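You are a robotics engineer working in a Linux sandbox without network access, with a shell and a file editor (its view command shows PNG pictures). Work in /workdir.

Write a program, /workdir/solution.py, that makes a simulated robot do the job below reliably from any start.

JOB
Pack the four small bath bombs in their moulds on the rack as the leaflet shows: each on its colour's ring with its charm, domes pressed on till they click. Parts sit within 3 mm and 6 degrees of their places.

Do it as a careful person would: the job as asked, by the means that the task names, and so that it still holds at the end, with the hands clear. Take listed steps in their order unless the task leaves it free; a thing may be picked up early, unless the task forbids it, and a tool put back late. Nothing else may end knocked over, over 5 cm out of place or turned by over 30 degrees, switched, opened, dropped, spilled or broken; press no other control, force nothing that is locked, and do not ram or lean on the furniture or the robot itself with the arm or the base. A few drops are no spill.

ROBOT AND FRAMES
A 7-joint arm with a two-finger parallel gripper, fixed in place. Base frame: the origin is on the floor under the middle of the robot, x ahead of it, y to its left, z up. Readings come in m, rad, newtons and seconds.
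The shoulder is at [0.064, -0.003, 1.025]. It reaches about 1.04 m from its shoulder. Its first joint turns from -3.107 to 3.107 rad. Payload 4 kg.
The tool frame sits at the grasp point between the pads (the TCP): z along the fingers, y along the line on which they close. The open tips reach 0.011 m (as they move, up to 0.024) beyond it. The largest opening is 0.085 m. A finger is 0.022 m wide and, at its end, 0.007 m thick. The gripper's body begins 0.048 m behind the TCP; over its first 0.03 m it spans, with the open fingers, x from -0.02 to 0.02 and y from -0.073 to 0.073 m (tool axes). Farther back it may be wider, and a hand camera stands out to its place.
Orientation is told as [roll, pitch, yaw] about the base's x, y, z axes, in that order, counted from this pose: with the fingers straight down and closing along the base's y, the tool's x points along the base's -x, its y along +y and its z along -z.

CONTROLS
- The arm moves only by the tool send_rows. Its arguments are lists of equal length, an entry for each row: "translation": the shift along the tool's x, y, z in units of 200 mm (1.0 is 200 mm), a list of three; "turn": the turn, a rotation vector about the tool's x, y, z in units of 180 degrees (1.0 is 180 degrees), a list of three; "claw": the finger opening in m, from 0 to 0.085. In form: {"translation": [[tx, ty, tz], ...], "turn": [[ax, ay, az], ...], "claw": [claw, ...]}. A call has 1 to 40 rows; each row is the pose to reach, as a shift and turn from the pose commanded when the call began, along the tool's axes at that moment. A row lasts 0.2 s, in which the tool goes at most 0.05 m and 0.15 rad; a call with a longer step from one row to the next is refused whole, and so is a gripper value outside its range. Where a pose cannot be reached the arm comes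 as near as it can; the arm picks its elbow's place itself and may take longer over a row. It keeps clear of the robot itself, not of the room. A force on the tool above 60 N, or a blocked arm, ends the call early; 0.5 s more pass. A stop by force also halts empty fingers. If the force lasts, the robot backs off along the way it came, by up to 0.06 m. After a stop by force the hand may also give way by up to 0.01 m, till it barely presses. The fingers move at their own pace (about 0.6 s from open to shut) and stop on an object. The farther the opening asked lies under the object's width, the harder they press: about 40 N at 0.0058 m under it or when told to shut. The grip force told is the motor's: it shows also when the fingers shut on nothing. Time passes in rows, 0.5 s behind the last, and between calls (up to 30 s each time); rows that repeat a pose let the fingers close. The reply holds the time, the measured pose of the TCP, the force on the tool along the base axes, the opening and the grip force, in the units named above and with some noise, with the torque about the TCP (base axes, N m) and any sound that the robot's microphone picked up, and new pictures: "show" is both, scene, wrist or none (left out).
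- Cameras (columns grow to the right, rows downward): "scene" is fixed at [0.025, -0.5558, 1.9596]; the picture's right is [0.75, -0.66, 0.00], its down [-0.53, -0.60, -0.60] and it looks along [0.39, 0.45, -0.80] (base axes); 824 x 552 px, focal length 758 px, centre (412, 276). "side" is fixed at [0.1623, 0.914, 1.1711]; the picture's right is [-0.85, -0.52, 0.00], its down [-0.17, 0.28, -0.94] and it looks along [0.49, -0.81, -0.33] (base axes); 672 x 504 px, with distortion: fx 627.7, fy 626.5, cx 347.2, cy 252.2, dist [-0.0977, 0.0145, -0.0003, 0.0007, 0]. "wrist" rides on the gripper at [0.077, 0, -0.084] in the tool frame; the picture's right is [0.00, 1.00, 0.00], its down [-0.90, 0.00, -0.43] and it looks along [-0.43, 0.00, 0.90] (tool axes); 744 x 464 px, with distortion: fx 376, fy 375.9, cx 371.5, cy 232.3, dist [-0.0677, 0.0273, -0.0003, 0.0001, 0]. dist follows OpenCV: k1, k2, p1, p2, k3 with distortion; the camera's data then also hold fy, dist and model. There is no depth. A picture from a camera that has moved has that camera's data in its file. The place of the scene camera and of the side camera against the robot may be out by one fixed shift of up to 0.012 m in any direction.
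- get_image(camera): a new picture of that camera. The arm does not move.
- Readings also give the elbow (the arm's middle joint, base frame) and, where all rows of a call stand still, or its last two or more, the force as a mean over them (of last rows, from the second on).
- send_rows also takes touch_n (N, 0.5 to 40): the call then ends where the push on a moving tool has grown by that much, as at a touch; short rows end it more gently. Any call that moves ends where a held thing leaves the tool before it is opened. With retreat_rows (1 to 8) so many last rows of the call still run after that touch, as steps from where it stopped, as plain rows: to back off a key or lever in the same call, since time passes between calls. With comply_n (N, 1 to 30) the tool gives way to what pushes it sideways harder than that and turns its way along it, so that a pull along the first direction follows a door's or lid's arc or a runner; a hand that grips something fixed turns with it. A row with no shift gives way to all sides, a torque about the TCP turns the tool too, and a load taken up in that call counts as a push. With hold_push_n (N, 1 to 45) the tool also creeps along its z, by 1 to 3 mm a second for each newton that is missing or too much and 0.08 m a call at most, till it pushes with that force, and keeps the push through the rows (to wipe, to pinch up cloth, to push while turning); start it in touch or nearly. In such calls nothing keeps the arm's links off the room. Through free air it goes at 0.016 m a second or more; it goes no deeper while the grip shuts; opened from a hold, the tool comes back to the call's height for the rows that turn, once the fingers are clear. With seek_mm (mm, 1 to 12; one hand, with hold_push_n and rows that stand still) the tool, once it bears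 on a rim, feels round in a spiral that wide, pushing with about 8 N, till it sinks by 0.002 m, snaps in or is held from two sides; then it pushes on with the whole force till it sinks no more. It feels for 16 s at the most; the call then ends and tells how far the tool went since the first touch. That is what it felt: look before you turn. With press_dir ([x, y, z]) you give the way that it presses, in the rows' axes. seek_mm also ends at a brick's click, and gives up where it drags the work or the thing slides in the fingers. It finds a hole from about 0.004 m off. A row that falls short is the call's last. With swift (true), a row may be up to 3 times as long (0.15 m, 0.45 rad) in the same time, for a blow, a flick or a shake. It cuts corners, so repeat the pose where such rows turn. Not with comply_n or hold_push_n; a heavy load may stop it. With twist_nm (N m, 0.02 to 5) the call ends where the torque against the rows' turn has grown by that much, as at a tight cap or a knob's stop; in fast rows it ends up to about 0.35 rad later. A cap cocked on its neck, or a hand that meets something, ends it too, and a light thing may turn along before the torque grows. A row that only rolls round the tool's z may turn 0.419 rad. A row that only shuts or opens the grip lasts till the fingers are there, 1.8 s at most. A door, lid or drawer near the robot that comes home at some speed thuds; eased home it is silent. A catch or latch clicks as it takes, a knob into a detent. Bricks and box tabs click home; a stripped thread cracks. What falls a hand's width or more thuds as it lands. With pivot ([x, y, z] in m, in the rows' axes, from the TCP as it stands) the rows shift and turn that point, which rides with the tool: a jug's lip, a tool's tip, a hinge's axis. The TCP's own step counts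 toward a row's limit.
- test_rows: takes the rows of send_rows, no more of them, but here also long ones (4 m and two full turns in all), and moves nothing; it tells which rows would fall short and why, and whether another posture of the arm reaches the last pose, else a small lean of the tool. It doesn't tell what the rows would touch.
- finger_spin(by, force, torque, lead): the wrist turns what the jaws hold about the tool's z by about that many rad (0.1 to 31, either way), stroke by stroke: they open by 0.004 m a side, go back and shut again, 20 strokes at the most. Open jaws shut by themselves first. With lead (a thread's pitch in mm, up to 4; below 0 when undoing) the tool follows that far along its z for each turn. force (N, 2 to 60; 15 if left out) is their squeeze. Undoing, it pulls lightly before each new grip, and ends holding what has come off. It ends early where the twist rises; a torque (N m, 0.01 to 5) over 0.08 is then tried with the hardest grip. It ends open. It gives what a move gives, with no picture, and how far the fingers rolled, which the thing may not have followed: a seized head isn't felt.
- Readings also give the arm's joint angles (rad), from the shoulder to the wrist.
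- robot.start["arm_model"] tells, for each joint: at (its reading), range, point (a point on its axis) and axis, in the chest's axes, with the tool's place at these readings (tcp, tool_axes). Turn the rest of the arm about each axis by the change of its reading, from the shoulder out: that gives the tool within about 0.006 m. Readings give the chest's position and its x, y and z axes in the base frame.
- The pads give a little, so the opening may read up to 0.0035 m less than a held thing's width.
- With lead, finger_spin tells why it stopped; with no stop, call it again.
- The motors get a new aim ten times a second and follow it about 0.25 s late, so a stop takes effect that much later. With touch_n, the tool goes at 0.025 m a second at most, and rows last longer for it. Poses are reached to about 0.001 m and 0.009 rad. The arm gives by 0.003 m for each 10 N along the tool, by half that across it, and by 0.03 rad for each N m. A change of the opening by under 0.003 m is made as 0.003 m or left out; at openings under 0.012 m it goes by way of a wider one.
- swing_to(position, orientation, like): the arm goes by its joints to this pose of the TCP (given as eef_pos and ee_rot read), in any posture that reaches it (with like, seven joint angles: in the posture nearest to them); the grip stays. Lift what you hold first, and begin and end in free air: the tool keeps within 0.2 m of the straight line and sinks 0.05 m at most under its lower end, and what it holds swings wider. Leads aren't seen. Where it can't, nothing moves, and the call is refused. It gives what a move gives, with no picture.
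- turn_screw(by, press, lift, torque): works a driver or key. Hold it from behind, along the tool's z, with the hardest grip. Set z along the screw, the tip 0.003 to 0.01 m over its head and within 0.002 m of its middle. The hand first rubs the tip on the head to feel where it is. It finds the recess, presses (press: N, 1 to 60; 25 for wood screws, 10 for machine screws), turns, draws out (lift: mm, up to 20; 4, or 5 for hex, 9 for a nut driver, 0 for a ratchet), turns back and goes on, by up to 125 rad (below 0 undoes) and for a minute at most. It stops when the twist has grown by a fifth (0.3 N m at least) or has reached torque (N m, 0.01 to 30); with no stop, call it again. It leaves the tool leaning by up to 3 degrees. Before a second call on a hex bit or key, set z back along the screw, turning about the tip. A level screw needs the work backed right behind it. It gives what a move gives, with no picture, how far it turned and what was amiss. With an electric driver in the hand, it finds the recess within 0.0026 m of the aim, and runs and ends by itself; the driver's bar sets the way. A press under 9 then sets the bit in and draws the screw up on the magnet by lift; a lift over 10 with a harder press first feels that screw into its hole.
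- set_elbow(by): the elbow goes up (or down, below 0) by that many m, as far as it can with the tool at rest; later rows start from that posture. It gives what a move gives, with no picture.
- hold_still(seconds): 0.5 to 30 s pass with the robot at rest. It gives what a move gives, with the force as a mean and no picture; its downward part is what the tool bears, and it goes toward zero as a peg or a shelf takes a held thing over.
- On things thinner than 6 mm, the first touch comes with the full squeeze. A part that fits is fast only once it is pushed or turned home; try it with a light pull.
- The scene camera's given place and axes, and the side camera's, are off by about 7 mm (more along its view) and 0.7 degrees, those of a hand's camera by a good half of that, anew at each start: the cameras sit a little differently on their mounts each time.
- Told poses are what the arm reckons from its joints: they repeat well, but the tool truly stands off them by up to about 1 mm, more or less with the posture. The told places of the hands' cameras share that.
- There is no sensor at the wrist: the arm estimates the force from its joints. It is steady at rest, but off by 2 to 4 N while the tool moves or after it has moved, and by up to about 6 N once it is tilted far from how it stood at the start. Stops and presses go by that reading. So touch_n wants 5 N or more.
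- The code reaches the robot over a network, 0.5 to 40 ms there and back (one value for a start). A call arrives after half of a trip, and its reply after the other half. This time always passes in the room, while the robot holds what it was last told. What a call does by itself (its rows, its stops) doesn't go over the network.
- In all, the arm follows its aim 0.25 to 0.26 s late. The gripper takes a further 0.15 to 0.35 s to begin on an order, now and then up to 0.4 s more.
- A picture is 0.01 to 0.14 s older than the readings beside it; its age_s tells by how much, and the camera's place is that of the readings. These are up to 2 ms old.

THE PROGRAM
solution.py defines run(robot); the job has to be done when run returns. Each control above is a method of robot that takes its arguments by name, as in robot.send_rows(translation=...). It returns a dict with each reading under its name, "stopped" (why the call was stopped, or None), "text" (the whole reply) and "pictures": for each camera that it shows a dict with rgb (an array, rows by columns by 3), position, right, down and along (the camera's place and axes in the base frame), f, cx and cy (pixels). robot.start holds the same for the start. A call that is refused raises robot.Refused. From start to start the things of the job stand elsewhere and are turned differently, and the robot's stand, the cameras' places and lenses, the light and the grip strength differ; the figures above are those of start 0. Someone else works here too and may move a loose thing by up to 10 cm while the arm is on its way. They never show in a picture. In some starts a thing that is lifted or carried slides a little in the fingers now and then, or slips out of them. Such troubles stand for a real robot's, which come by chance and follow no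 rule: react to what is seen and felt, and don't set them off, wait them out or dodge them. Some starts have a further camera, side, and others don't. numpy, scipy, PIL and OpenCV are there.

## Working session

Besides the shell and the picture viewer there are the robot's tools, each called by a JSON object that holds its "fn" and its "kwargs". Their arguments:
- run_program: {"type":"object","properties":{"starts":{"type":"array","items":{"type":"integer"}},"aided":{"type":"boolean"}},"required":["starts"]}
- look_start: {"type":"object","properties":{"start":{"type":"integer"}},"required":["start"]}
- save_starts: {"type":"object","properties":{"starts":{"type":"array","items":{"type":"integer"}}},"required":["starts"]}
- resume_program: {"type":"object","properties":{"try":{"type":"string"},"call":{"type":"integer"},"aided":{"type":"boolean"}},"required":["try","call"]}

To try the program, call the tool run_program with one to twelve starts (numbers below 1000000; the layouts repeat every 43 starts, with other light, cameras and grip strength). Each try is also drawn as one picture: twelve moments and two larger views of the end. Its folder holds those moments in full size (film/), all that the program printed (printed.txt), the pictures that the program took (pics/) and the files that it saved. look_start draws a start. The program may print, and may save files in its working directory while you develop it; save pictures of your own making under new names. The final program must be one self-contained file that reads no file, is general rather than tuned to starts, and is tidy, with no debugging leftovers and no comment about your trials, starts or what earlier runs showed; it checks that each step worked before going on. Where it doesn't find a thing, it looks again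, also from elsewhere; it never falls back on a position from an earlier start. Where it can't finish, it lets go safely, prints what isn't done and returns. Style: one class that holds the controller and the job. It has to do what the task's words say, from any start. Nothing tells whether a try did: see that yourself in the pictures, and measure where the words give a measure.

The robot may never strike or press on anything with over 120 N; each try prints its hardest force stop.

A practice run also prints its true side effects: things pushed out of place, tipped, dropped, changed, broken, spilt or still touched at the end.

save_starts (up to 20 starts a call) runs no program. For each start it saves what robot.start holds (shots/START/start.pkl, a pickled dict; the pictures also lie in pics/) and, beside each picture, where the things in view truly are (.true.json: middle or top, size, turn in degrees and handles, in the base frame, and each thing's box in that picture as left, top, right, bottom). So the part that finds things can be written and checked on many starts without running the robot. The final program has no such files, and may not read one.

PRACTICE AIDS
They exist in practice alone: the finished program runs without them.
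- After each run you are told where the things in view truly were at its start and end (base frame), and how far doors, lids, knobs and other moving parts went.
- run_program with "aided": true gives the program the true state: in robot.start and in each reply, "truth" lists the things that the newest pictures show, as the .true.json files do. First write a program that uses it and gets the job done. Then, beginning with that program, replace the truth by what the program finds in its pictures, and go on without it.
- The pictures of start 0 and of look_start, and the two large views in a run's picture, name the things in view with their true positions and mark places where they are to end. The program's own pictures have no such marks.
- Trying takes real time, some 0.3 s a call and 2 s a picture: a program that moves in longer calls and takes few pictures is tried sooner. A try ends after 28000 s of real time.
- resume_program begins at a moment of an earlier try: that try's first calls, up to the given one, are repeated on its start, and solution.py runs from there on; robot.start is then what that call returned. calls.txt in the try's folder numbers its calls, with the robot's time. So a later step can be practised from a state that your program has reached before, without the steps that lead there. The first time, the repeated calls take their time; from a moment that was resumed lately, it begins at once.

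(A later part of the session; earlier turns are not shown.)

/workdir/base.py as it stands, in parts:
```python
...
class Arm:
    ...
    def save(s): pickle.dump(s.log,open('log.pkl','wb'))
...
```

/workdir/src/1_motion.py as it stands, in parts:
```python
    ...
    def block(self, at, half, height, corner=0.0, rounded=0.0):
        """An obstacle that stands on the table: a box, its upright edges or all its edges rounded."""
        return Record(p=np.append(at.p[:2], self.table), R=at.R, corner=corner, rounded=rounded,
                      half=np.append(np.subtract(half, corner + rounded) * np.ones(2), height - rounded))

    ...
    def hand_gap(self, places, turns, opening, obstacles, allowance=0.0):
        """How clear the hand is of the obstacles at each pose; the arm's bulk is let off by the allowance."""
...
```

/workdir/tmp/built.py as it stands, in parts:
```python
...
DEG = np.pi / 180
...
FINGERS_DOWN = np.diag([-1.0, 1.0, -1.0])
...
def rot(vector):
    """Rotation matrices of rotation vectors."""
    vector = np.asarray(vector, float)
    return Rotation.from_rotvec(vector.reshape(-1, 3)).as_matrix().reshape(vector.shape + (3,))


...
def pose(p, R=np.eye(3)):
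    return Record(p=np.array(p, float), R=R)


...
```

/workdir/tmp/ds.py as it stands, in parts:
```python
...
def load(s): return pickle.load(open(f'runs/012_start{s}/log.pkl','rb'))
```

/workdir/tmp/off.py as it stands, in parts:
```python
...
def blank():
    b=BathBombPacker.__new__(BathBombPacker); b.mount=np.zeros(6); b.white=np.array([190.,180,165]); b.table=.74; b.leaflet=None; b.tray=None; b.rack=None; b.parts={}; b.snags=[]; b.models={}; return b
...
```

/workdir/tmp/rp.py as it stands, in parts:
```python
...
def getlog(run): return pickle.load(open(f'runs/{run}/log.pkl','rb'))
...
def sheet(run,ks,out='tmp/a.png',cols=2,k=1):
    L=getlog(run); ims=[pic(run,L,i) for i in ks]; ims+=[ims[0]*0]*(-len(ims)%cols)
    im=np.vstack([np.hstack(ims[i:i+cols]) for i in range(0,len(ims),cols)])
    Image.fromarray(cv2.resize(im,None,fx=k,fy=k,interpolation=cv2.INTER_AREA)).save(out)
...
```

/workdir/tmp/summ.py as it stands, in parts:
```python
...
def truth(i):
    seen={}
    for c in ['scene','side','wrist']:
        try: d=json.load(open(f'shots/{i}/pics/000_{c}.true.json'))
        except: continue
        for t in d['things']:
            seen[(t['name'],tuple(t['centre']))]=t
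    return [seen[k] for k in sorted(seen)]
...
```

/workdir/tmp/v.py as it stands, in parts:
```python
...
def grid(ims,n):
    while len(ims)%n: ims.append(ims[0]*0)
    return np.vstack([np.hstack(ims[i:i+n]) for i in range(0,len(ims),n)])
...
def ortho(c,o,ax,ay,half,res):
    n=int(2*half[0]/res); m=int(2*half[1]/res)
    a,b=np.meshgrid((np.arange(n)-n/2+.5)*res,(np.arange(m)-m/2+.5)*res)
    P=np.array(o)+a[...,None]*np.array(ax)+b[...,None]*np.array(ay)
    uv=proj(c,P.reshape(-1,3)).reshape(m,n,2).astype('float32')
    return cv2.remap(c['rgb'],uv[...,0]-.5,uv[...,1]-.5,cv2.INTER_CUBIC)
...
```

View /workdir/tmp/a.png

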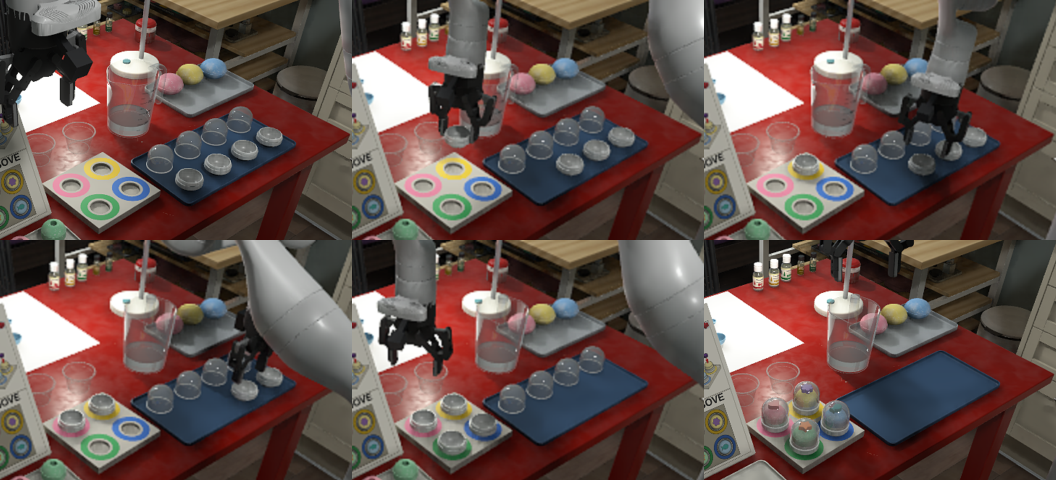

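```bash
cd /workdir && cat > tmp/v1.py <<'EOF'
from tmp.rp import *
run='022_start97'; L=getlog(run)
for k in range(30,46):
    n,kw,r=L[k]
    print(k,n,round(r['time'],1),np.round(r['eef_pos'],3),np.round(np.array(r['ee_rot'])/DEG),np.round(r['ft_force'],1),'rows',len(kw.get('claw',[])),'pic' if r['pictures'] else '', r.get('joint angles') and np.round(r['joint angles'],2))
ks=[k for k in range(30,46) if L[k][2]['pictures']]
print(ks); sheet(run,ks,cols=3,k=.6)
print([t['name'] for t in L[0][2]['truth']])
EOF
python -m tmp.v1
```

```text
30 send_rows 102.5 [ 0.472 -0.256  0.839] [  0.  12. -90.] [-0.2 -0.3  0.1] rows 16 pic [-0.58  0.72  0.13  1.54 -0.29  1.03  2.43]
31 send_rows 105.2 [ 0.363 -0.227  0.805] [   0.   25. -120.] [-1.   1.1  1.3] rows 11 pic [-0.91  0.66  0.07  1.96 -0.61  0.83  2.51]
32 send_rows 109.6 [ 0.471 -0.199  0.815] [ -0.   7. -70.] [-0.6 -0.6  1. ] rows 15  [-0.46  0.69  0.07  1.69 -0.17  0.87  2.55]
33 send_rows 111.9 [ 0.471 -0.199  0.777] [ -0.   7. -70.] [-1.3 -0.4  0. ] rows 9 pic [-0.45  0.76  0.09  1.71 -0.2   0.78  2.59]
34 send_rows 113.9 [ 0.471 -0.199  0.777] [ -1.   7. -70.] [-0.5 -0.7 -0.6] rows 3  [-0.44  0.76  0.09  1.71 -0.19  0.78  2.58]
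35 send_rows 121.6 [0.603 0.1   0.822] [-0.  8. 84.] [-2.1  0.6 -0.1] rows 36 pic [ 0.79  1.08  1.14  1.4  -0.85  1.25 -1.3 ]
36 send_rows 123.6 [0.603 0.1   0.796] [-0.  8. 84.] [-0.9  0.   0.6] rows 7  [ 0.78  1.12  1.13  1.41 -0.89  1.22 -1.28]
37 send_rows 125.7 [0.603 0.1   0.784] [-0.  8. 84.] [-3.2  1.5  4.8] rows 8  [ 0.78  1.13  1.12  1.42 -0.91  1.2  -1.28]
38 send_rows 127.2 [0.603 0.1   0.783] [ 0.  8. 84.] [-1.9  0.3  0.7] rows 3  [ 0.78  1.14  1.12  1.41 -0.9   1.2  -1.29]
39 send_rows 128.9 [0.602 0.101 0.821] [ 0.  8. 84.] [-2.7 -0.7 -0.6] rows 6  [ 0.79  1.08  1.15  1.39 -0.85  1.26 -1.31]
40 send_rows 132.5 [0.538 0.144 0.83 ] [  0.  25. 135.] [-2.5  0.5 -0.4] rows 15 pic [ 1.22  0.94  1.13  1.84 -0.7   0.7  -0.65]
41 send_rows 137.7 [0.689 0.061 0.823] [-0. 12. 45.] [-1.7 -0.1 -1.2] rows 23 pic [ 0.47  1.28  1.21  0.75 -0.94  1.65 -2.12]
42 send_rows 141.5 [ 0.527 -0.269  0.84 ] [ 0. 12. 15.] [ 0.3 -0.3 -0.1] rows 16 pic [ 0.1   1.17  1.32  1.29 -0.91  1.5  -1.78]
43 send_rows 143.9 [ 0.493 -0.189  0.822] [-11.   7.  28.] [-0.8 -1.2  0.4] rows 9 pic [ 0.48  1.07  1.37  1.83 -1.02  1.07 -1.45]
44 send_rows 147.3 [ 0.47  -0.283  0.815] [1. 0. 0.] [-1.9  1.1 -0.9] rows 11  [ 0.06  1.09  1.3   1.65 -1.09  1.31 -1.68]
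45 send_rows 149.6 [ 0.47  -0.284  0.777] [1. 0. 0.] [-1.3  0.7  0.3] rows 9 pic [ 0.04  1.14  1.25  1.68 -1.14  1.24 -1.65]
[30, 31, 33, 35, 40, 41, 42, 43, 45]
['mould rack', 'mould cup', 'small pink bath ball', 'red heart charm', 'mould cup', 'small yellow bath ball', 'purple flower charm', 'mould cup', 'small green bath ball', 'orange star charm', 'mould cup', 'small blue bath ball', 'teal fish charm', 'mould dome', 'mould dome', 'mould dome']
```

View /workdir/tmp/a.png

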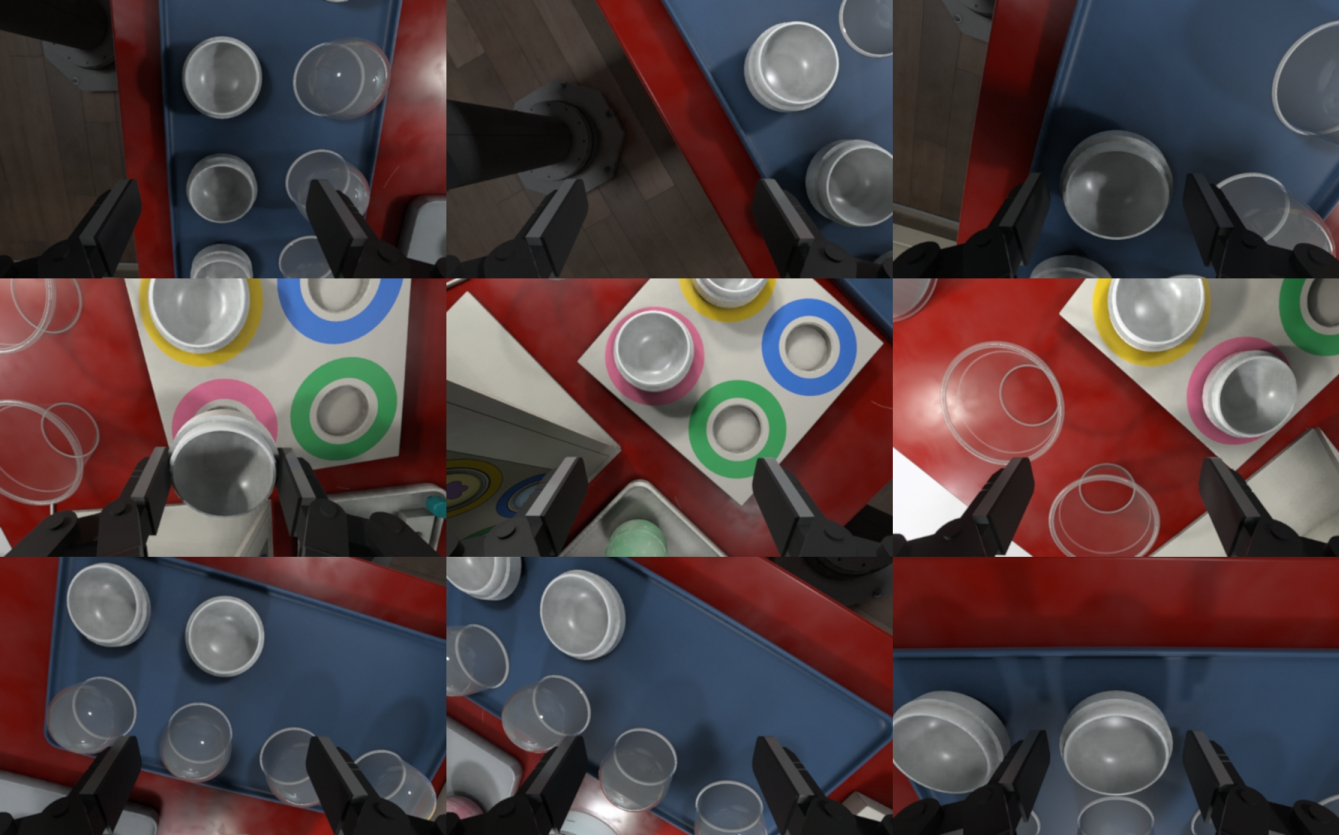

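```bash
cd /workdir && cat tmp/v.py tmp/summ.py | head -80; ls shots/11 shots/11/pics
```

```text
import cv2,numpy as np,pickle,sys
sys.path.insert(0,'tmp')
from summ import truth
def proj(c,P):
    P=np.atleast_2d(P)-c['position']; x=P@c['right'];y=P@c['down'];z=P@c['along']; x=x/z;y=y/z
    if 'dist' in c:
        k1,k2,p1,p2,k3=c['dist']; r=x*x+y*y; g=1+k1*r+k2*r*r+k3*r**3
        x,y=x*g+2*p1*x*y+p2*(r+2*x*x),y*g+p1*(r+2*y*y)+2*p2*x*y
    return np.c_[c['cx']+c['f']*x,c['cy']+c.get('fy',c['f'])*y]
def crop(im,u,v,w,h,k):
    M=np.array([[k,0,-(u-w/2)*k],[0,k,-(v-h/2)*k]],float)
    return cv2.warpAffine(im,M,(int(w*k),int(h*k)),flags=cv2.INTER_CUBIC)
def grid(ims,n):
    while len(ims)%n: ims.append(ims[0]*0)
    return np.vstack([np.hstack(ims[i:i+n]) for i in range(0,len(ims),n)])
def save(name,rgb): cv2.imwrite(name,np.ascontiguousarray(rgb[...,::-1]))
def ortho(c,o,ax,ay,half,res):
    n=int(2*half[0]/res); m=int(2*half[1]/res)
    a,b=np.meshgrid((np.arange(n)-n/2+.5)*res,(np.arange(m)-m/2+.5)*res)
    P=np.array(o)+a[...,None]*np.array(ax)+b[...,None]*np.array(ay)
    uv=proj(c,P.reshape(-1,3)).reshape(m,n,2).astype('float32')
    return cv2.remap(c['rgb'],uv[...,0]-.5,uv[...,1]-.5,cv2.INTER_CUBIC)
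def ticks(im,res,step=0.005):
    im=im.copy(); h,w=im.shape[:2]
    for k in range(-60,61):
        d=k*step/res
        for j in range(-60,61):
            e=j*step/res
            cv2.circle(im,(int(round(w/2+d)),int(round(h/2+e))),2 if (k%2==0 and j%2==0) else 1,(255,255,0) if (k and j) else (0,255,255),-1)
    return im
import json,pickle,numpy as np
def truth(i):
    seen={}
    for c in ['scene','side','wrist']:
        try: d=json.load(open(f'shots/{i}/pics/000_{c}.true.json'))
        except: continue
        for t in d['things']:
            seen[(t['name'],tuple(t['centre']))]=t
    return [seen[k] for k in sorted(seen)]
if __name__=='__main__':
  for i in range(48):
    T=truth(i); s=pickle.load(open(f'shots/{i}/start.pkl','rb'))
    o=f"{i} eef{np.round(s['eef_pos'],2).tolist()} "
    for t in T:
        n=t['name'].split()
        if 'rack' in n: o+=f"R{t['centre'][:2]}{t['yaw']:.0f} "
    for t in T:
        n=t['name'].split()
        if 'charm' in n: 
            odd = t['tilt']>0 or abs(t['centre'][2]-.756)>.0005
            o+= f"{n[1]}{t['centre']}y{t['yaw']:.0f}t{t['tilt']} " if odd else f"{n[1][:2]}:{t['yaw']:.0f} "
    b=[t for t in T if 'ball' in t['name']]
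    o+='B'+str([(t['centre'][0],t['centre'][1],int(t['yaw']))+((t['tilt'],t['centre'][2]) if t['tilt'] or t['centre'][2]!=.767 else ()) for t in b[::3]])+str(set((int(t['yaw']),t['tilt'],t['centre'][2]) for t in b))
    for k in ['cup','dome']:
        b=[t for t in T if k in t['name']]
        o+=f' {k}{len(b)}'+str(set((int(t['yaw']),t['tilt'],t['centre'][2]) for t in b))
    print(o.replace(', ',','))
shots/11:
pics
start.pkl

shots/11/pics:
000_scene.json
000_scene.png
000_scene.true.json
000_side.json
000_side.png
000_side.true.json
000_wrist.json
000_wrist.png
000_wrist.true.json
```

```bash
cd /workdir && cat > tmp/v2.py <<'EOF'
from tmp.v import *
ims=[]
for i in range(43):
    s=pickle.load(open(f'shots/{i}/start.pkl','rb')); T=truth(i)
    r=[t for t in T if 'rack' in t['name']]
    if not r: print(i,'no rack'); continue
    r=r[0]['centre']; c=s['pictures']['scene']
    res=.0018
    im=ortho(c,[r[0]+.12,r[1]-.14,.74],[0,-1,0],[-1,0,0],(.19,.16),res).copy()
    h,w=im.shape[:2]
    for a,col in((.075,(0,255,0)),(.12,(0,255,255))):
        y=int(h/2-(a-.12)/res); im[y,::3]=col
    x=int(w/2-(.14-.10)/res); im[::3,x]=(0,255,0)
    cv2.putText(im,str(i),(2,12),0,.45,(255,255,0),1)
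    ims.append(im)
save('tmp/a.png',grid(ims,8))
EOF
python -m tmp.v2
```

```text
(no output)
```

View /workdir/tmp/a.png

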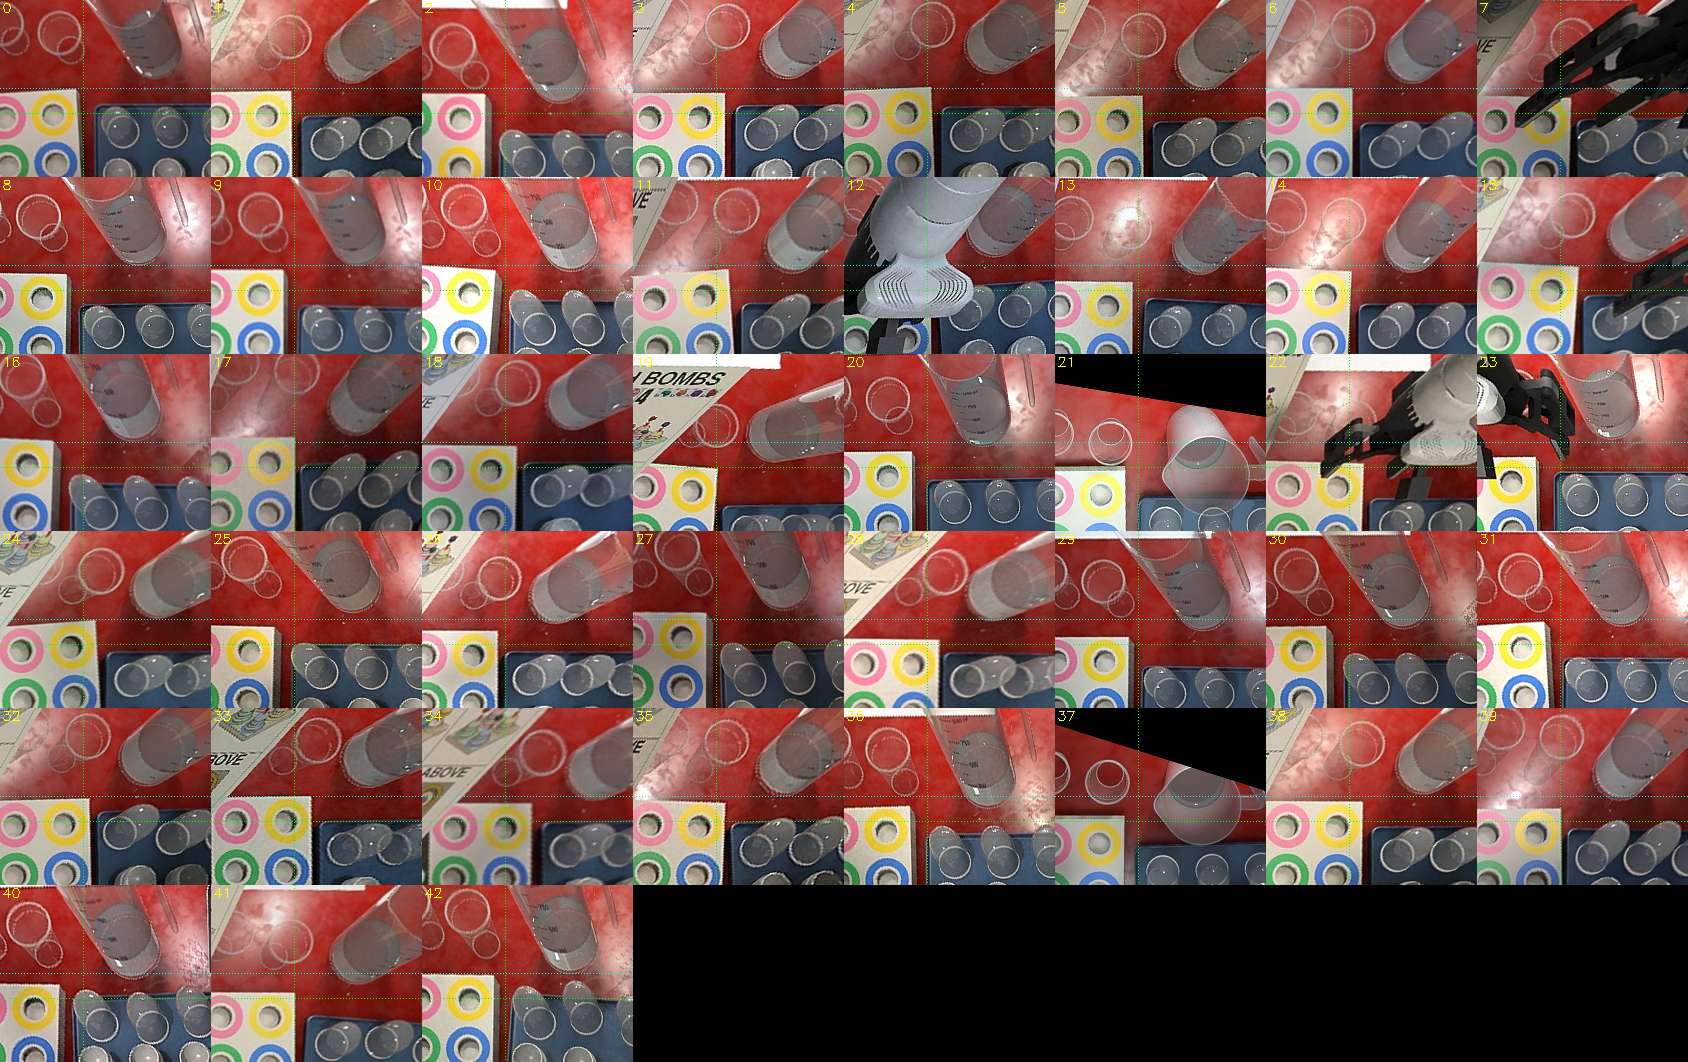

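```bash
cd /workdir && cat > tmp/v3.py <<'EOF'
from tmp.rp import *
from scipy.spatial.transform import Rotation as Ro
def rows(L,k):
    n,kw,r=L[k]; pr=[x[2] for x in L[:k] if 'eef_pos' in x[2]][-1]
    if n!='send_rows': return None
    R=Ro.from_euler('xyz',pr['ee_rot']).as_matrix()@FINGERS_DOWN
    return np.array(pr['eef_pos'])+np.array(kw['translation'])*.2@R.T, R@rot(np.array(kw['turn'])*np.pi)
if __name__=='__main__':
    L=getlog('022_start97'); b=blank()
    jug=b.block(pose([.561+.16,.051-.215,0]),.063,.155,.063)
    for k in range(1,len(L)):
        x=rows(L,k)
        if x:
            g=b.hand_gap(*x,L[k][2]['width'],[jug]).min()
            if g<.01: print(k,L[k][2]['time'],round(g*1e3))
EOF
python -m tmp.v3; awk '$1>=168 && $1<=245' runs/022_start97/printed.txt | cut -c1-190 | grep -v '^$' | head -90
```

```text
42 141.5 -12
274 753.0 -8
275 754.6 -9
276 760.9 -7
169   506   inspect True 2 fish [522.4,5.6,805.5] t0.8 y-86 | err [0.4,-0.4,-0.5] t0 y-86 misfit=0.21 support=1.00 lead=1.00 sure=1.00 n2
169   506   misplacement fish 0.19 [0.6,0.1,-0.1] 0.9
169   506 BRING charm green
172   519   inspect True 3 star [430.5,456.4,751.1] t37.6 y35 | err [-1.5,1.4,-1.9] t40 y-112 misfit=0.88 support=0.78 lead=0.58 sure=1.00 n3
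172   519   plan cost 3.9 w 24.1 spare 14.0 lean 23->15 seated True lift 0.0 cpu 0.5
174   527     guarded free [0.4,-0.3,-0.1] [-1.8 -0.2  0.1]
174   527   at grasp True [-0.3,1.5,0.9] misfit=0.79 support=0.92 lead=1.00 sure=1.00 n1 star [430.5,456.4,751.1] t37.6 y35 | err [-1.5,1.4,-1.9] t40 y-112
175   528     claw 18.6 25.3 31.1
176   532   rack True [0.5,0.8,0.0]
176   532   in hand [0.6,0.1,-1.9] 11.6 misfit=0.27 support=0.98 lead=1.00 sure=1.00 n1 star [516.4,91.9,833.9] t11.6 y57 | err [-1.6,1.9,1.9] t3 y-87
177   534     guarded free [-0.3,0.1,-0.2] [-0.1  0.8  1.1]
178   536     guarded TOUCH [0.8,-0.4,5.1] [-1.   1.   1.8]
178   536   set down False [1.0,-0.3,3.6]
179   538   in hand [0.2,0.1,-1.3] 2.4 misfit=0.27 support=0.98 lead=1.00 sure=1.00 n1 star [516.6,91.9,832.4] t2.6 y58 | err [-1.4,0.9,3.4] t8 y-86
180   539     guarded free [0.4,-0.5,0.4] [0.  0.9 0.5]
181   540     guarded free [-0.0,0.4,-0.6] [0.3 0.2 0.2]
182   542     guarded TOUCH [0.5,0.1,6.6] [ 0.  -0.2  2.3]
182   542   set down False [0.5,0.1,5.1]
183   544   in hand [0.3,-0.2,-0.7] 0.4 misfit=0.22 support=0.98 lead=1.00 sure=1.00 n1 star [516.3,92.0,831.5] t0.5 y58 | err [-0.7,1.0,4.5] t11 y-86
184   545     guarded free [-0.4,-0.1,0.4] [-0.5  1.6  1.2]
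185   547     guarded TOUCH [0.1,-0.0,7.6] [0.1 1.7 2.8]
185   547   set down False [0.1,0.0,6.2]
186   549   in hand [0.0,-0.0,-0.1] 0.2 misfit=0.26 support=0.98 lead=1.00 sure=1.00 n1 star [516.5,91.8,831.1] t0.3 y58 | err [-1.5,0.8,4.1] t12 y-86
187   550     guarded free [-0.3,0.0,-0.0] [-0.2  0.9  1.4]
188   552     guarded TOUCH [1.0,-0.3,7.9] [-1.5  0.   2.1]
188   552   set down False [1.1,-0.3,6.3]
189   554   in hand [-0.0,0.2,-0.4] 0.2 misfit=0.23 support=1.00 lead=1.00 sure=1.00 n1 star [515.7,92.3,831.8] t0.1 y58 | err [-1.3,0.3,4.8] t11 y-86
190   555     guarded free [0.1,0.0,-0.2] [0.1 0.9 0.5]
191   557     guarded TOUCH [0.8,-0.4,7.8] [-1.   1.2  2.1]
191   557   set down False [0.8,-0.3,6.4]
192   559   in hand [0.0,-0.3,0.1] 0.3 misfit=0.23 support=0.98 lead=1.00 sure=1.00 n1 star [515.7,92.4,830.8] t0.5 y58 | err [-1.3,0.4,4.8] t11 y-86
193   560     guarded free [-0.7,-0.1,0.4] [0.6 1.6 1.1]
194   561     guarded free [0.7,0.2,0.8] [-1.2  0.8  0.4]
195   562     guarded free [-0.8,-0.4,-0.9] [0.3 1.6 0.5]
196   564     guarded TOUCH [0.8,0.4,7.6] [-0.3  1.5  2.6]
196   564   set down False [0.7,0.4,6.1]
197   568   in hand [-0.5,0.3,2.9] 10.4 misfit=0.46 support=0.96 lead=1.00 sure=1.00 n1 star [430.8,454.3,773.5] t27.2 y35 | err [-1.2,3.3,0.5] t26 y-111
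198   569     guarded free [-0.2,0.5,-0.4] [-0.2 -0.6 -0.1]
199   570     guarded free [-0.0,0.5,0.9] [-1.2  0.1 -0.2]
200   572     guarded free [0.3,0.1,2.7] [-1.  -1.1  6. ]
200   572   set down True [0.1,0.1,1.2]
201   574     claw 34.3 34.0 0.1
205   588   inspect True 3 star [430.7,455.0,750.7] t41.1 y35 | err [-1.3,2.0,-1.3] t43 y-115 misfit=0.87 support=0.81 lead=0.81 sure=1.00 n3
205   588   plan cost 4.4 w 24.1 spare 14.0 lean 26->15 seated True lift 0.0 cpu 0.5
207   596     guarded free [-0.1,0.1,-0.2] [-2.  -1.2 -1.2]
207   596   at grasp True [-0.5,1.3,0.7] misfit=0.69 support=0.87 lead=1.00 sure=1.00 n1 star [430.7,455.0,750.7] t41.1 y35 | err [-1.3,2.0,-1.3] t43 y-115
208   598     claw 18.6 25.5 27.4
209   605   in hand [0.8,0.1,-3.3] 7.6 misfit=0.28 support=0.98 lead=1.00 sure=1.00 n1 star [515.6,91.5,835.1] t7.5 y-159 | err [1.6,-0.5,2.1] t2 y57
210   606     guarded free [0.1,-0.3,-0.3] [-1.3  0.1  0.1]
211   609     guarded TOUCH [0.7,0.8,4.8] [-0.4 -0.4  1. ]
211   609   set down False [0.8,0.8,3.4]
212   610   in hand [0.3,0.1,-1.3] 5.1 misfit=0.29 support=0.96 lead=1.00 sure=1.00 n1 star [515.9,92.4,832.2] t4.8 y-158 | err [0.9,-0.6,3.2] t7 y58
213   612     guarded free [1.1,0.1,0.9] [-1.2 -1.5 -0.3]
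214   613     guarded free [-0.2,0.1,-0.3] [-1.7 -0.7  1.8]
215   615     guarded TOUCH [0.7,0.7,7.3] [-1.2  0.8  1.9]
215   615   set down False [0.8,0.7,5.7]
216   616   in hand [0.3,0.2,-0.3] 1.4 misfit=0.25 support=0.96 lead=1.00 sure=1.00 n1 star [515.3,91.2,831.6] t1.2 y-158 | err [1.3,0.2,3.6] t12 y58
217   618     guarded free [-0.3,0.5,-0.2] [-1.5 -1.5  0.8]
218   619     guarded free [0.0,-1.0,-0.3] [-1.4  0.5  0.5]
219   620     guarded free [-0.3,0.6,-0.2] [-1.5 -0.2  0.1]
220   622     guarded TOUCH [0.8,0.7,7.4] [-2.1  0.5  0.8]
220   622   set down False [0.8,0.7,5.9]
221   623   in hand [0.1,0.1,-0.6] 0.4 misfit=0.24 support=0.98 lead=1.00 sure=1.00 n1 star [515.2,91.8,831.8] t0.4 y-158 | err [1.2,-0.2,4.8] t13 y58
222   625     guarded free [-0.2,0.0,-0.0] [-1.3  0.3 -0.3]
223   627     guarded TOUCH [0.2,0.4,8.2] [-0.7 -1.6  3. ]
223   627   set down False [0.1,0.4,6.6]
224   628   in hand [0.1,-0.1,0.0] 0.3 misfit=0.24 support=0.96 lead=1.00 sure=1.00 n1 star [515.3,91.7,831.3] t0.4 y-158 | err [1.3,-0.3,4.3] t13 y58
225   630     guarded free [-0.1,-0.3,-0.8] [-1.3  0.8  0. ]
226   632     guarded TOUCH [0.7,0.4,8.0] [-1.7 -0.2  1. ]
226   632   set down False [0.8,0.4,6.6]
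227   633   in hand [-0.0,-0.1,0.1] 0.3 misfit=0.25 support=0.96 lead=1.00 sure=1.00 n1 star [515.2,92.3,830.7] t0.7 y-158 | err [1.2,0.3,4.7] t12 y57
228   635     guarded free [0.6,-1.0,0.2] [-1.2 -1.3 -0.7]
229   636     guarded free [0.0,0.4,-0.2] [-0.8 -0.4 -0.4]
230   638     guarded TOUCH [0.5,0.3,7.9] [-2.6  0.1  1.2]
230   638   set down False [0.4,0.3,6.4]
231   645   in hand [-0.6,-0.1,1.5] 4.0 misfit=0.36 support=1.00 lead=1.00 sure=1.00 n1 star [430.4,454.7,775.7] t37.1 y36 | err [-2.6,3.7,1.7] t29 y-112
232   646     guarded free [0.7,-0.6,-0.1] [-0.1 -0.8  0. ]
233   647     guarded free [-0.5,-0.2,-0.2] [-1.  -0.3 -0.7]
234   648     guarded free [-0.3,-0.2,-0.0] [-2.  -0.9 -0.7]
235   650     guarded TOUCH [0.4,1.0,4.9] [-0.2  0.   0.9]
235   650   set down False [0.5,1.0,3.4]
236   651     claw 34.5 34.0 0.1
240   665   inspect True 3 star [432.3,453.9,750.9] t40.0 y39 | err [-1.7,0.9,-1.1] t43 y-112 misfit=0.77 support=0.87 lead=0.78 sure=1.00 n3
240   665   plan cost 4.4 w 24.1 spare 14.0 lean 25->15 seated True lift 0.0 cpu 0.5
243   678     guarded free [-0.7,-0.3,0.3] [-0.2 -1.   0.6]
243   678   at grasp True [-0.6,-0.6,0.7] misfit=0.92 support=0.81 lead=1.00 sure=0.00 n1 star [432.3,453.9,750.9] t40.0 y39 | err [-1.7,0.9,-1.1] t43 y-112
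244   680     claw 18.6 25.3 31.3
245   685   in hand [1.2,-0.1,-0.4] 1.8 misfit=0.53 support=0.88 lead=1.00 sure=1.00 n1 star [514.9,91.8,830.4] t0.3 y128 | err [-0.1,-0.2,-0.6] t3 y-16
178   536   set down False [1.0,-0.3,3.6]
182   542   set down False [0.5,0.1,5.1]
```

```bash
cd /workdir && awk '$1>=186 && $1<=300' runs/022_start92/printed.txt | cut -c1-170 | grep -v 'guarded free' | head -100
```

```text
186   571   inspect True 3 star [438.8,413.1,756.0] t2.0 y56 | err [-2.2,-1.9,0.0] t0 y-89 misfit=0.68 support=0.89 lead=0.26 sure=1.00 n3
186   571   plan cost 2.3 w 24.2 spare 14.0 lean 2->0 seated True lift 0.0 cpu 1.4
188   579   at grasp True [0.6,0.5,1.1] misfit=0.74 support=0.88 lead=1.00 sure=1.00 n1 star [438.8,413.1,756.0] t2.0 y56 | err [-2.2,-1.9,0.0] t0 y-89
189   581     claw 18.7 25.4 38.9
190   584   in hand [0.0,0.0,0.0] 0.0 none star [510.7,92.4,831.4] t0.1 y-18 | err [-0.3,-0.6,0.4] t1 y173
192   588   set down True [-0.1,0.1,-0.1]
193   590     claw 34.4 34.7 0.0
196   597   inspect True 2 star [511.2,92.8,807.0] t3.7 y-42 | err [-0.8,0.8,1.0] t0 y173 misfit=0.87 support=0.84 lead=1.00 sure=1.00 n2
196   597   misplacement star 4.07 [0.0,1.5,0.8] 24.6
196   597   plan cost 1.4 w 24.2 spare 14.0 lean 4->0 seated True lift 0.0 cpu 4.0
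198   606   at grasp True [-0.3,-1.3,0.8] misfit=0.49 support=0.93 lead=1.00 sure=1.00 n1 star [511.2,92.8,807.0] t3.7 y-42 | err [-0.8,0.8,1.0] t0 y173
199   609     claw 18.7 25.7 38.4
200   611   rack True [0.2,0.7,0.0]
200   611   in hand [1.4,-0.7,-0.6] 0.4 misfit=0.47 support=0.93 lead=1.00 sure=1.00 n1 star [511.1,89.7,832.9] t0.6 y-19 | err [-0.9,-0.3,1.9] t4 y-164
204   617     guarded TOUCH [0.3,-0.0,3.7] [-0.2 -2.5  1.6]
204   617   set down True [0.3,-0.1,2.2]
205   618     claw 34.7 34.7 0.1
207   623   rack True [-0.4,-0.9,0.0]
208   626   inspect True 2 star [511.8,92.3,806.1] t0.9 y-19 | err [-1.2,0.3,0.1] t0 y-163 misfit=0.41 support=0.96 lead=1.00 sure=1.00 n2
208   626   misplacement star 0.48 [0.7,1.2,-0.0] 1.1
208   626 BRING charm blue
211   634   inspect True 3 fish [443.1,208.5,756.7] t1.4 y-89 | err [-0.9,-1.5,0.7] t0 y-89 misfit=0.40 support=0.99 lead=0.39 sure=1.00 n3
211   634   plan cost 3.0 w 25.5 spare 14.0 lean 1->0 seated True lift 0.0 cpu 0.9
213   642   at grasp True [1.5,0.9,0.7] misfit=0.33 support=1.00 lead=1.00 sure=1.00 n1 fish [443.1,208.5,756.7] t1.4 y-89 | err [-0.9,-1.5,0.7] t0 y-89
214   644     claw 20.0 27.7 39.4
215   647   rack True [0.6,1.3,0.0]
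215   647   in hand [0.7,-0.6,-0.7] 5.5 misfit=0.71 support=0.85 lead=1.00 sure=1.00 n1 fish [510.7,4.3,832.9] t5.8 y-92 | err [0.7,-0.7,1.9] t2 y-91
219   652     guarded TOUCH [0.3,-1.0,3.6] [ 1.9 -1.2  1.8]
219   652   set down True [0.2,-0.8,2.1]
220   654     claw 36.7 36.7 0.1
223   661   inspect True 2 fish [511.3,5.1,806.7] t1.7 y-90 | err [-0.7,-0.9,0.7] t0 y-90 misfit=0.32 support=1.00 lead=1.00 sure=1.00 n2
223   661   misplacement fish 0.3 [-0.2,-0.7,0.6] 1.8
223   661 REVIEW charm
225   667   misplacement heart 0.6 [1.6,-0.2,-0.7] 2.1
225   667   misplacement flower 0.47 [1.2,-0.7,-0.1] 1.7
225   667   misplacement star 0.53 [1.0,1.1,-0.4] 4.2
225   667   misplacement fish 0.37 [-0.0,-1.1,-0.2] 1.5
225   667 BRING dome pink
227   672   inspect True 2 dome [540.1,-107.4,769.7] t0.9 | err [0.1,-1.4,0.7] t0 support=0.96 agreement=0.91 sure=1.00 n0
227   672   plan cost 0.1 w 58.0 spare 14.0 lean 1->0 seated True lift 0.0 cpu 0.3
229   679   at grasp True [0.4,-0.2,0.2] support=0.97 agreement=0.97 sure=1.00 n0 dome [540.1,-107.4,769.7] t0.9 | err [0.1,-1.4,0.7] t0
230   681     claw 52.5 56.6 18.3
231   686   in hand [-0.0,-0.0,0.9] 0.1 support=0.65 agreement=0.65 sure=1.00 n0 dome [597.4,91.9,857.7] t0.2 | err [-0.6,-1.1,0.7] t1
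235   693     guarded TOUCH [0.1,-0.1,4.9] [ 1.6 -1.  -0.7]
235   693   set down False [0.1,-0.1,3.4]
236   695   in hand [-0.0,-0.0,0.2] 0.1 support=0.60 agreement=0.61 sure=1.00 n0 dome [597.8,91.6,858.9] t0.3 | err [-0.2,-0.4,0.9] t0
238   700     guarded TOUCH [0.4,0.4,4.4] [ 0.1 -0.8  1. ]
238   700   set down True [0.5,0.4,2.9]
239   701     claw 67.0 67.5 0.0
243   710     guarded TOUCH [0.7,-0.2,7.9] [-0.3 -0.5  0.7]
243   710   feel -0.1 [0.7,-0.2,-0.1] lean 0 [-0.3 -0.5  0.7]
247   714      heard: snap
248   715   press True 1
248   715 BRING dome yellow
250   721   inspect True 2 dome [555.1,-193.7,769.7] t1.1 | err [0.1,-0.7,0.7] t0 support=0.97 agreement=0.92 sure=1.00 n0
250   721   plan cost 0.1 w 58.0 spare 14.0 lean 1->0 seated True lift 0.0 cpu 0.2
252   727   at grasp True [0.2,0.7,0.1] support=0.99 agreement=0.99 sure=1.00 n0 dome [555.1,-193.7,769.7] t1.1 | err [0.1,-0.7,0.7] t0
253   729     claw 52.5 56.6 16.7
254   732   in hand [-0.0,-0.0,-0.3] 0.1 support=0.68 agreement=0.68 sure=1.00 n0 dome [596.6,4.8,860.3] t0.5 | err [-0.4,-0.2,1.3] t2
256   737     guarded TOUCH [0.6,0.2,5.0] [ 1.5 -0.8  1.1]
256   737   set down False [0.6,0.2,3.5]
257   739   in hand [-0.0,-0.0,-0.2] 0.1 support=0.65 agreement=0.65 sure=1.00 n0 dome [597.4,5.9,859.1] t0.1 | err [-0.6,-1.1,1.1] t1
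259   744     guarded TOUCH [0.8,0.5,4.9] [-0.4 -1.2  0.1]
259   744   set down False [0.8,0.5,3.4]
260   746   in hand [-0.0,-0.0,0.3] 0.0 support=0.68 agreement=0.68 sure=1.00 n0 dome [597.5,5.7,858.2] t0.1 | err [-0.5,-0.3,1.2] t1
262   751     guarded TOUCH [-0.7,-0.1,4.9] [0.5 0.  2.1]
262   751   set down False [-0.7,-0.1,3.4]
263   753   in hand [-0.0,-0.0,-0.2] 0.1 support=0.67 agreement=0.68 sure=1.00 n0 dome [597.8,6.2,858.4] t0.1 | err [-0.2,-0.8,1.4] t1
266   759     guarded TOUCH [0.3,-0.3,6.8] [ 0.5  0.  -1. ]
266   759   set down False [0.2,-0.4,5.3]
267   761   in hand [0.0,-0.0,-0.1] 0.1 support=0.64 agreement=0.65 sure=1.00 n0 dome [597.5,6.2,859.5] t0.2 | err [-0.5,-0.8,1.5] t1
269   766     guarded TOUCH [1.0,0.2,5.5] [ 1.6 -1.4  0.5]
269   766   set down False [1.1,0.3,4.0]
270   768   in hand [-0.0,-0.0,0.0] 0.0 support=0.68 agreement=0.68 sure=1.00 n0 dome [597.2,6.4,859.3] t0.1 | err [0.2,-0.6,1.3] t1
272   773     guarded TOUCH [0.1,0.3,7.3] [ 1.  -1.5  1.5]
272   773   set down False [0.2,0.3,5.8]
273   776   in hand [-0.0,-0.0,-1.0] 0.1 support=0.61 agreement=0.61 sure=1.00 n0 dome [554.9,-194.5,830.1] t1.0 | err [-0.1,-1.5,2.1] t1
277   782     guarded TOUCH [-0.2,-0.5,3.3] [ 3.  -0.8  1. ]
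277   782   set down True [-0.2,-0.5,1.8]
278   784     claw 67.0 67.5 0.0
281   792   inspect True 2 dome [554.8,-194.2,770.2] t1.2 | err [-0.2,-1.2,1.2] t0 support=0.96 agreement=0.92 sure=1.00 n0
281   792   plan cost 0.2 w 58.0 spare 14.0 lean 1->0 seated True lift 0.0 cpu 0.2
283   798   at grasp True [0.1,0.6,0.1] support=0.99 agreement=0.99 sure=1.00 n0 dome [554.8,-194.2,770.2] t1.2 | err [-0.2,-1.2,1.2] t0
284   799     claw 52.5 56.6 20.7
285   804   in hand [0.0,0.0,0.0] 0.0 none dome [596.5,6.6,858.6] t0.2 | err [-1.5,-0.4,0.6] t1
287   809     guarded TOUCH [0.3,0.4,7.8] [ 0.6 -0.4  1. ]
287   809   set down False [0.3,0.4,6.3]
288   811   in hand [0.0,0.0,0.0] 0.0 none dome [597.4,4.6,858.7] t0.3 | err [-1.6,-1.4,0.7] t2
292   818     guarded TOUCH [-0.7,0.2,4.5] [ 1.9 -1.   1.3]
292   818   set down True [-0.6,0.2,3.0]
293   819     claw 67.0 67.5 0.0
297   828     guarded TOUCH [1.1,0.2,8.0] [ 0.9 -1.1 -0.6]
297   828   feel 0.0 [1.1,0.2,0.0] lean 0 [ 0.9 -1.1 -0.6]
300   831      heard: snap
196   597   misplacement star 4.07 [0.0,1.5,0.8] 24.6
235   693   set down False [0.1,-0.1,3.4]
256   737   set down False [0.6,0.2,3.5]
259   744   set down False [0.8,0.5,3.4]
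262   751   set down False [-0.7,-0.1,3.4]
266   759   set down False [0.2,-0.4,5.3]
```

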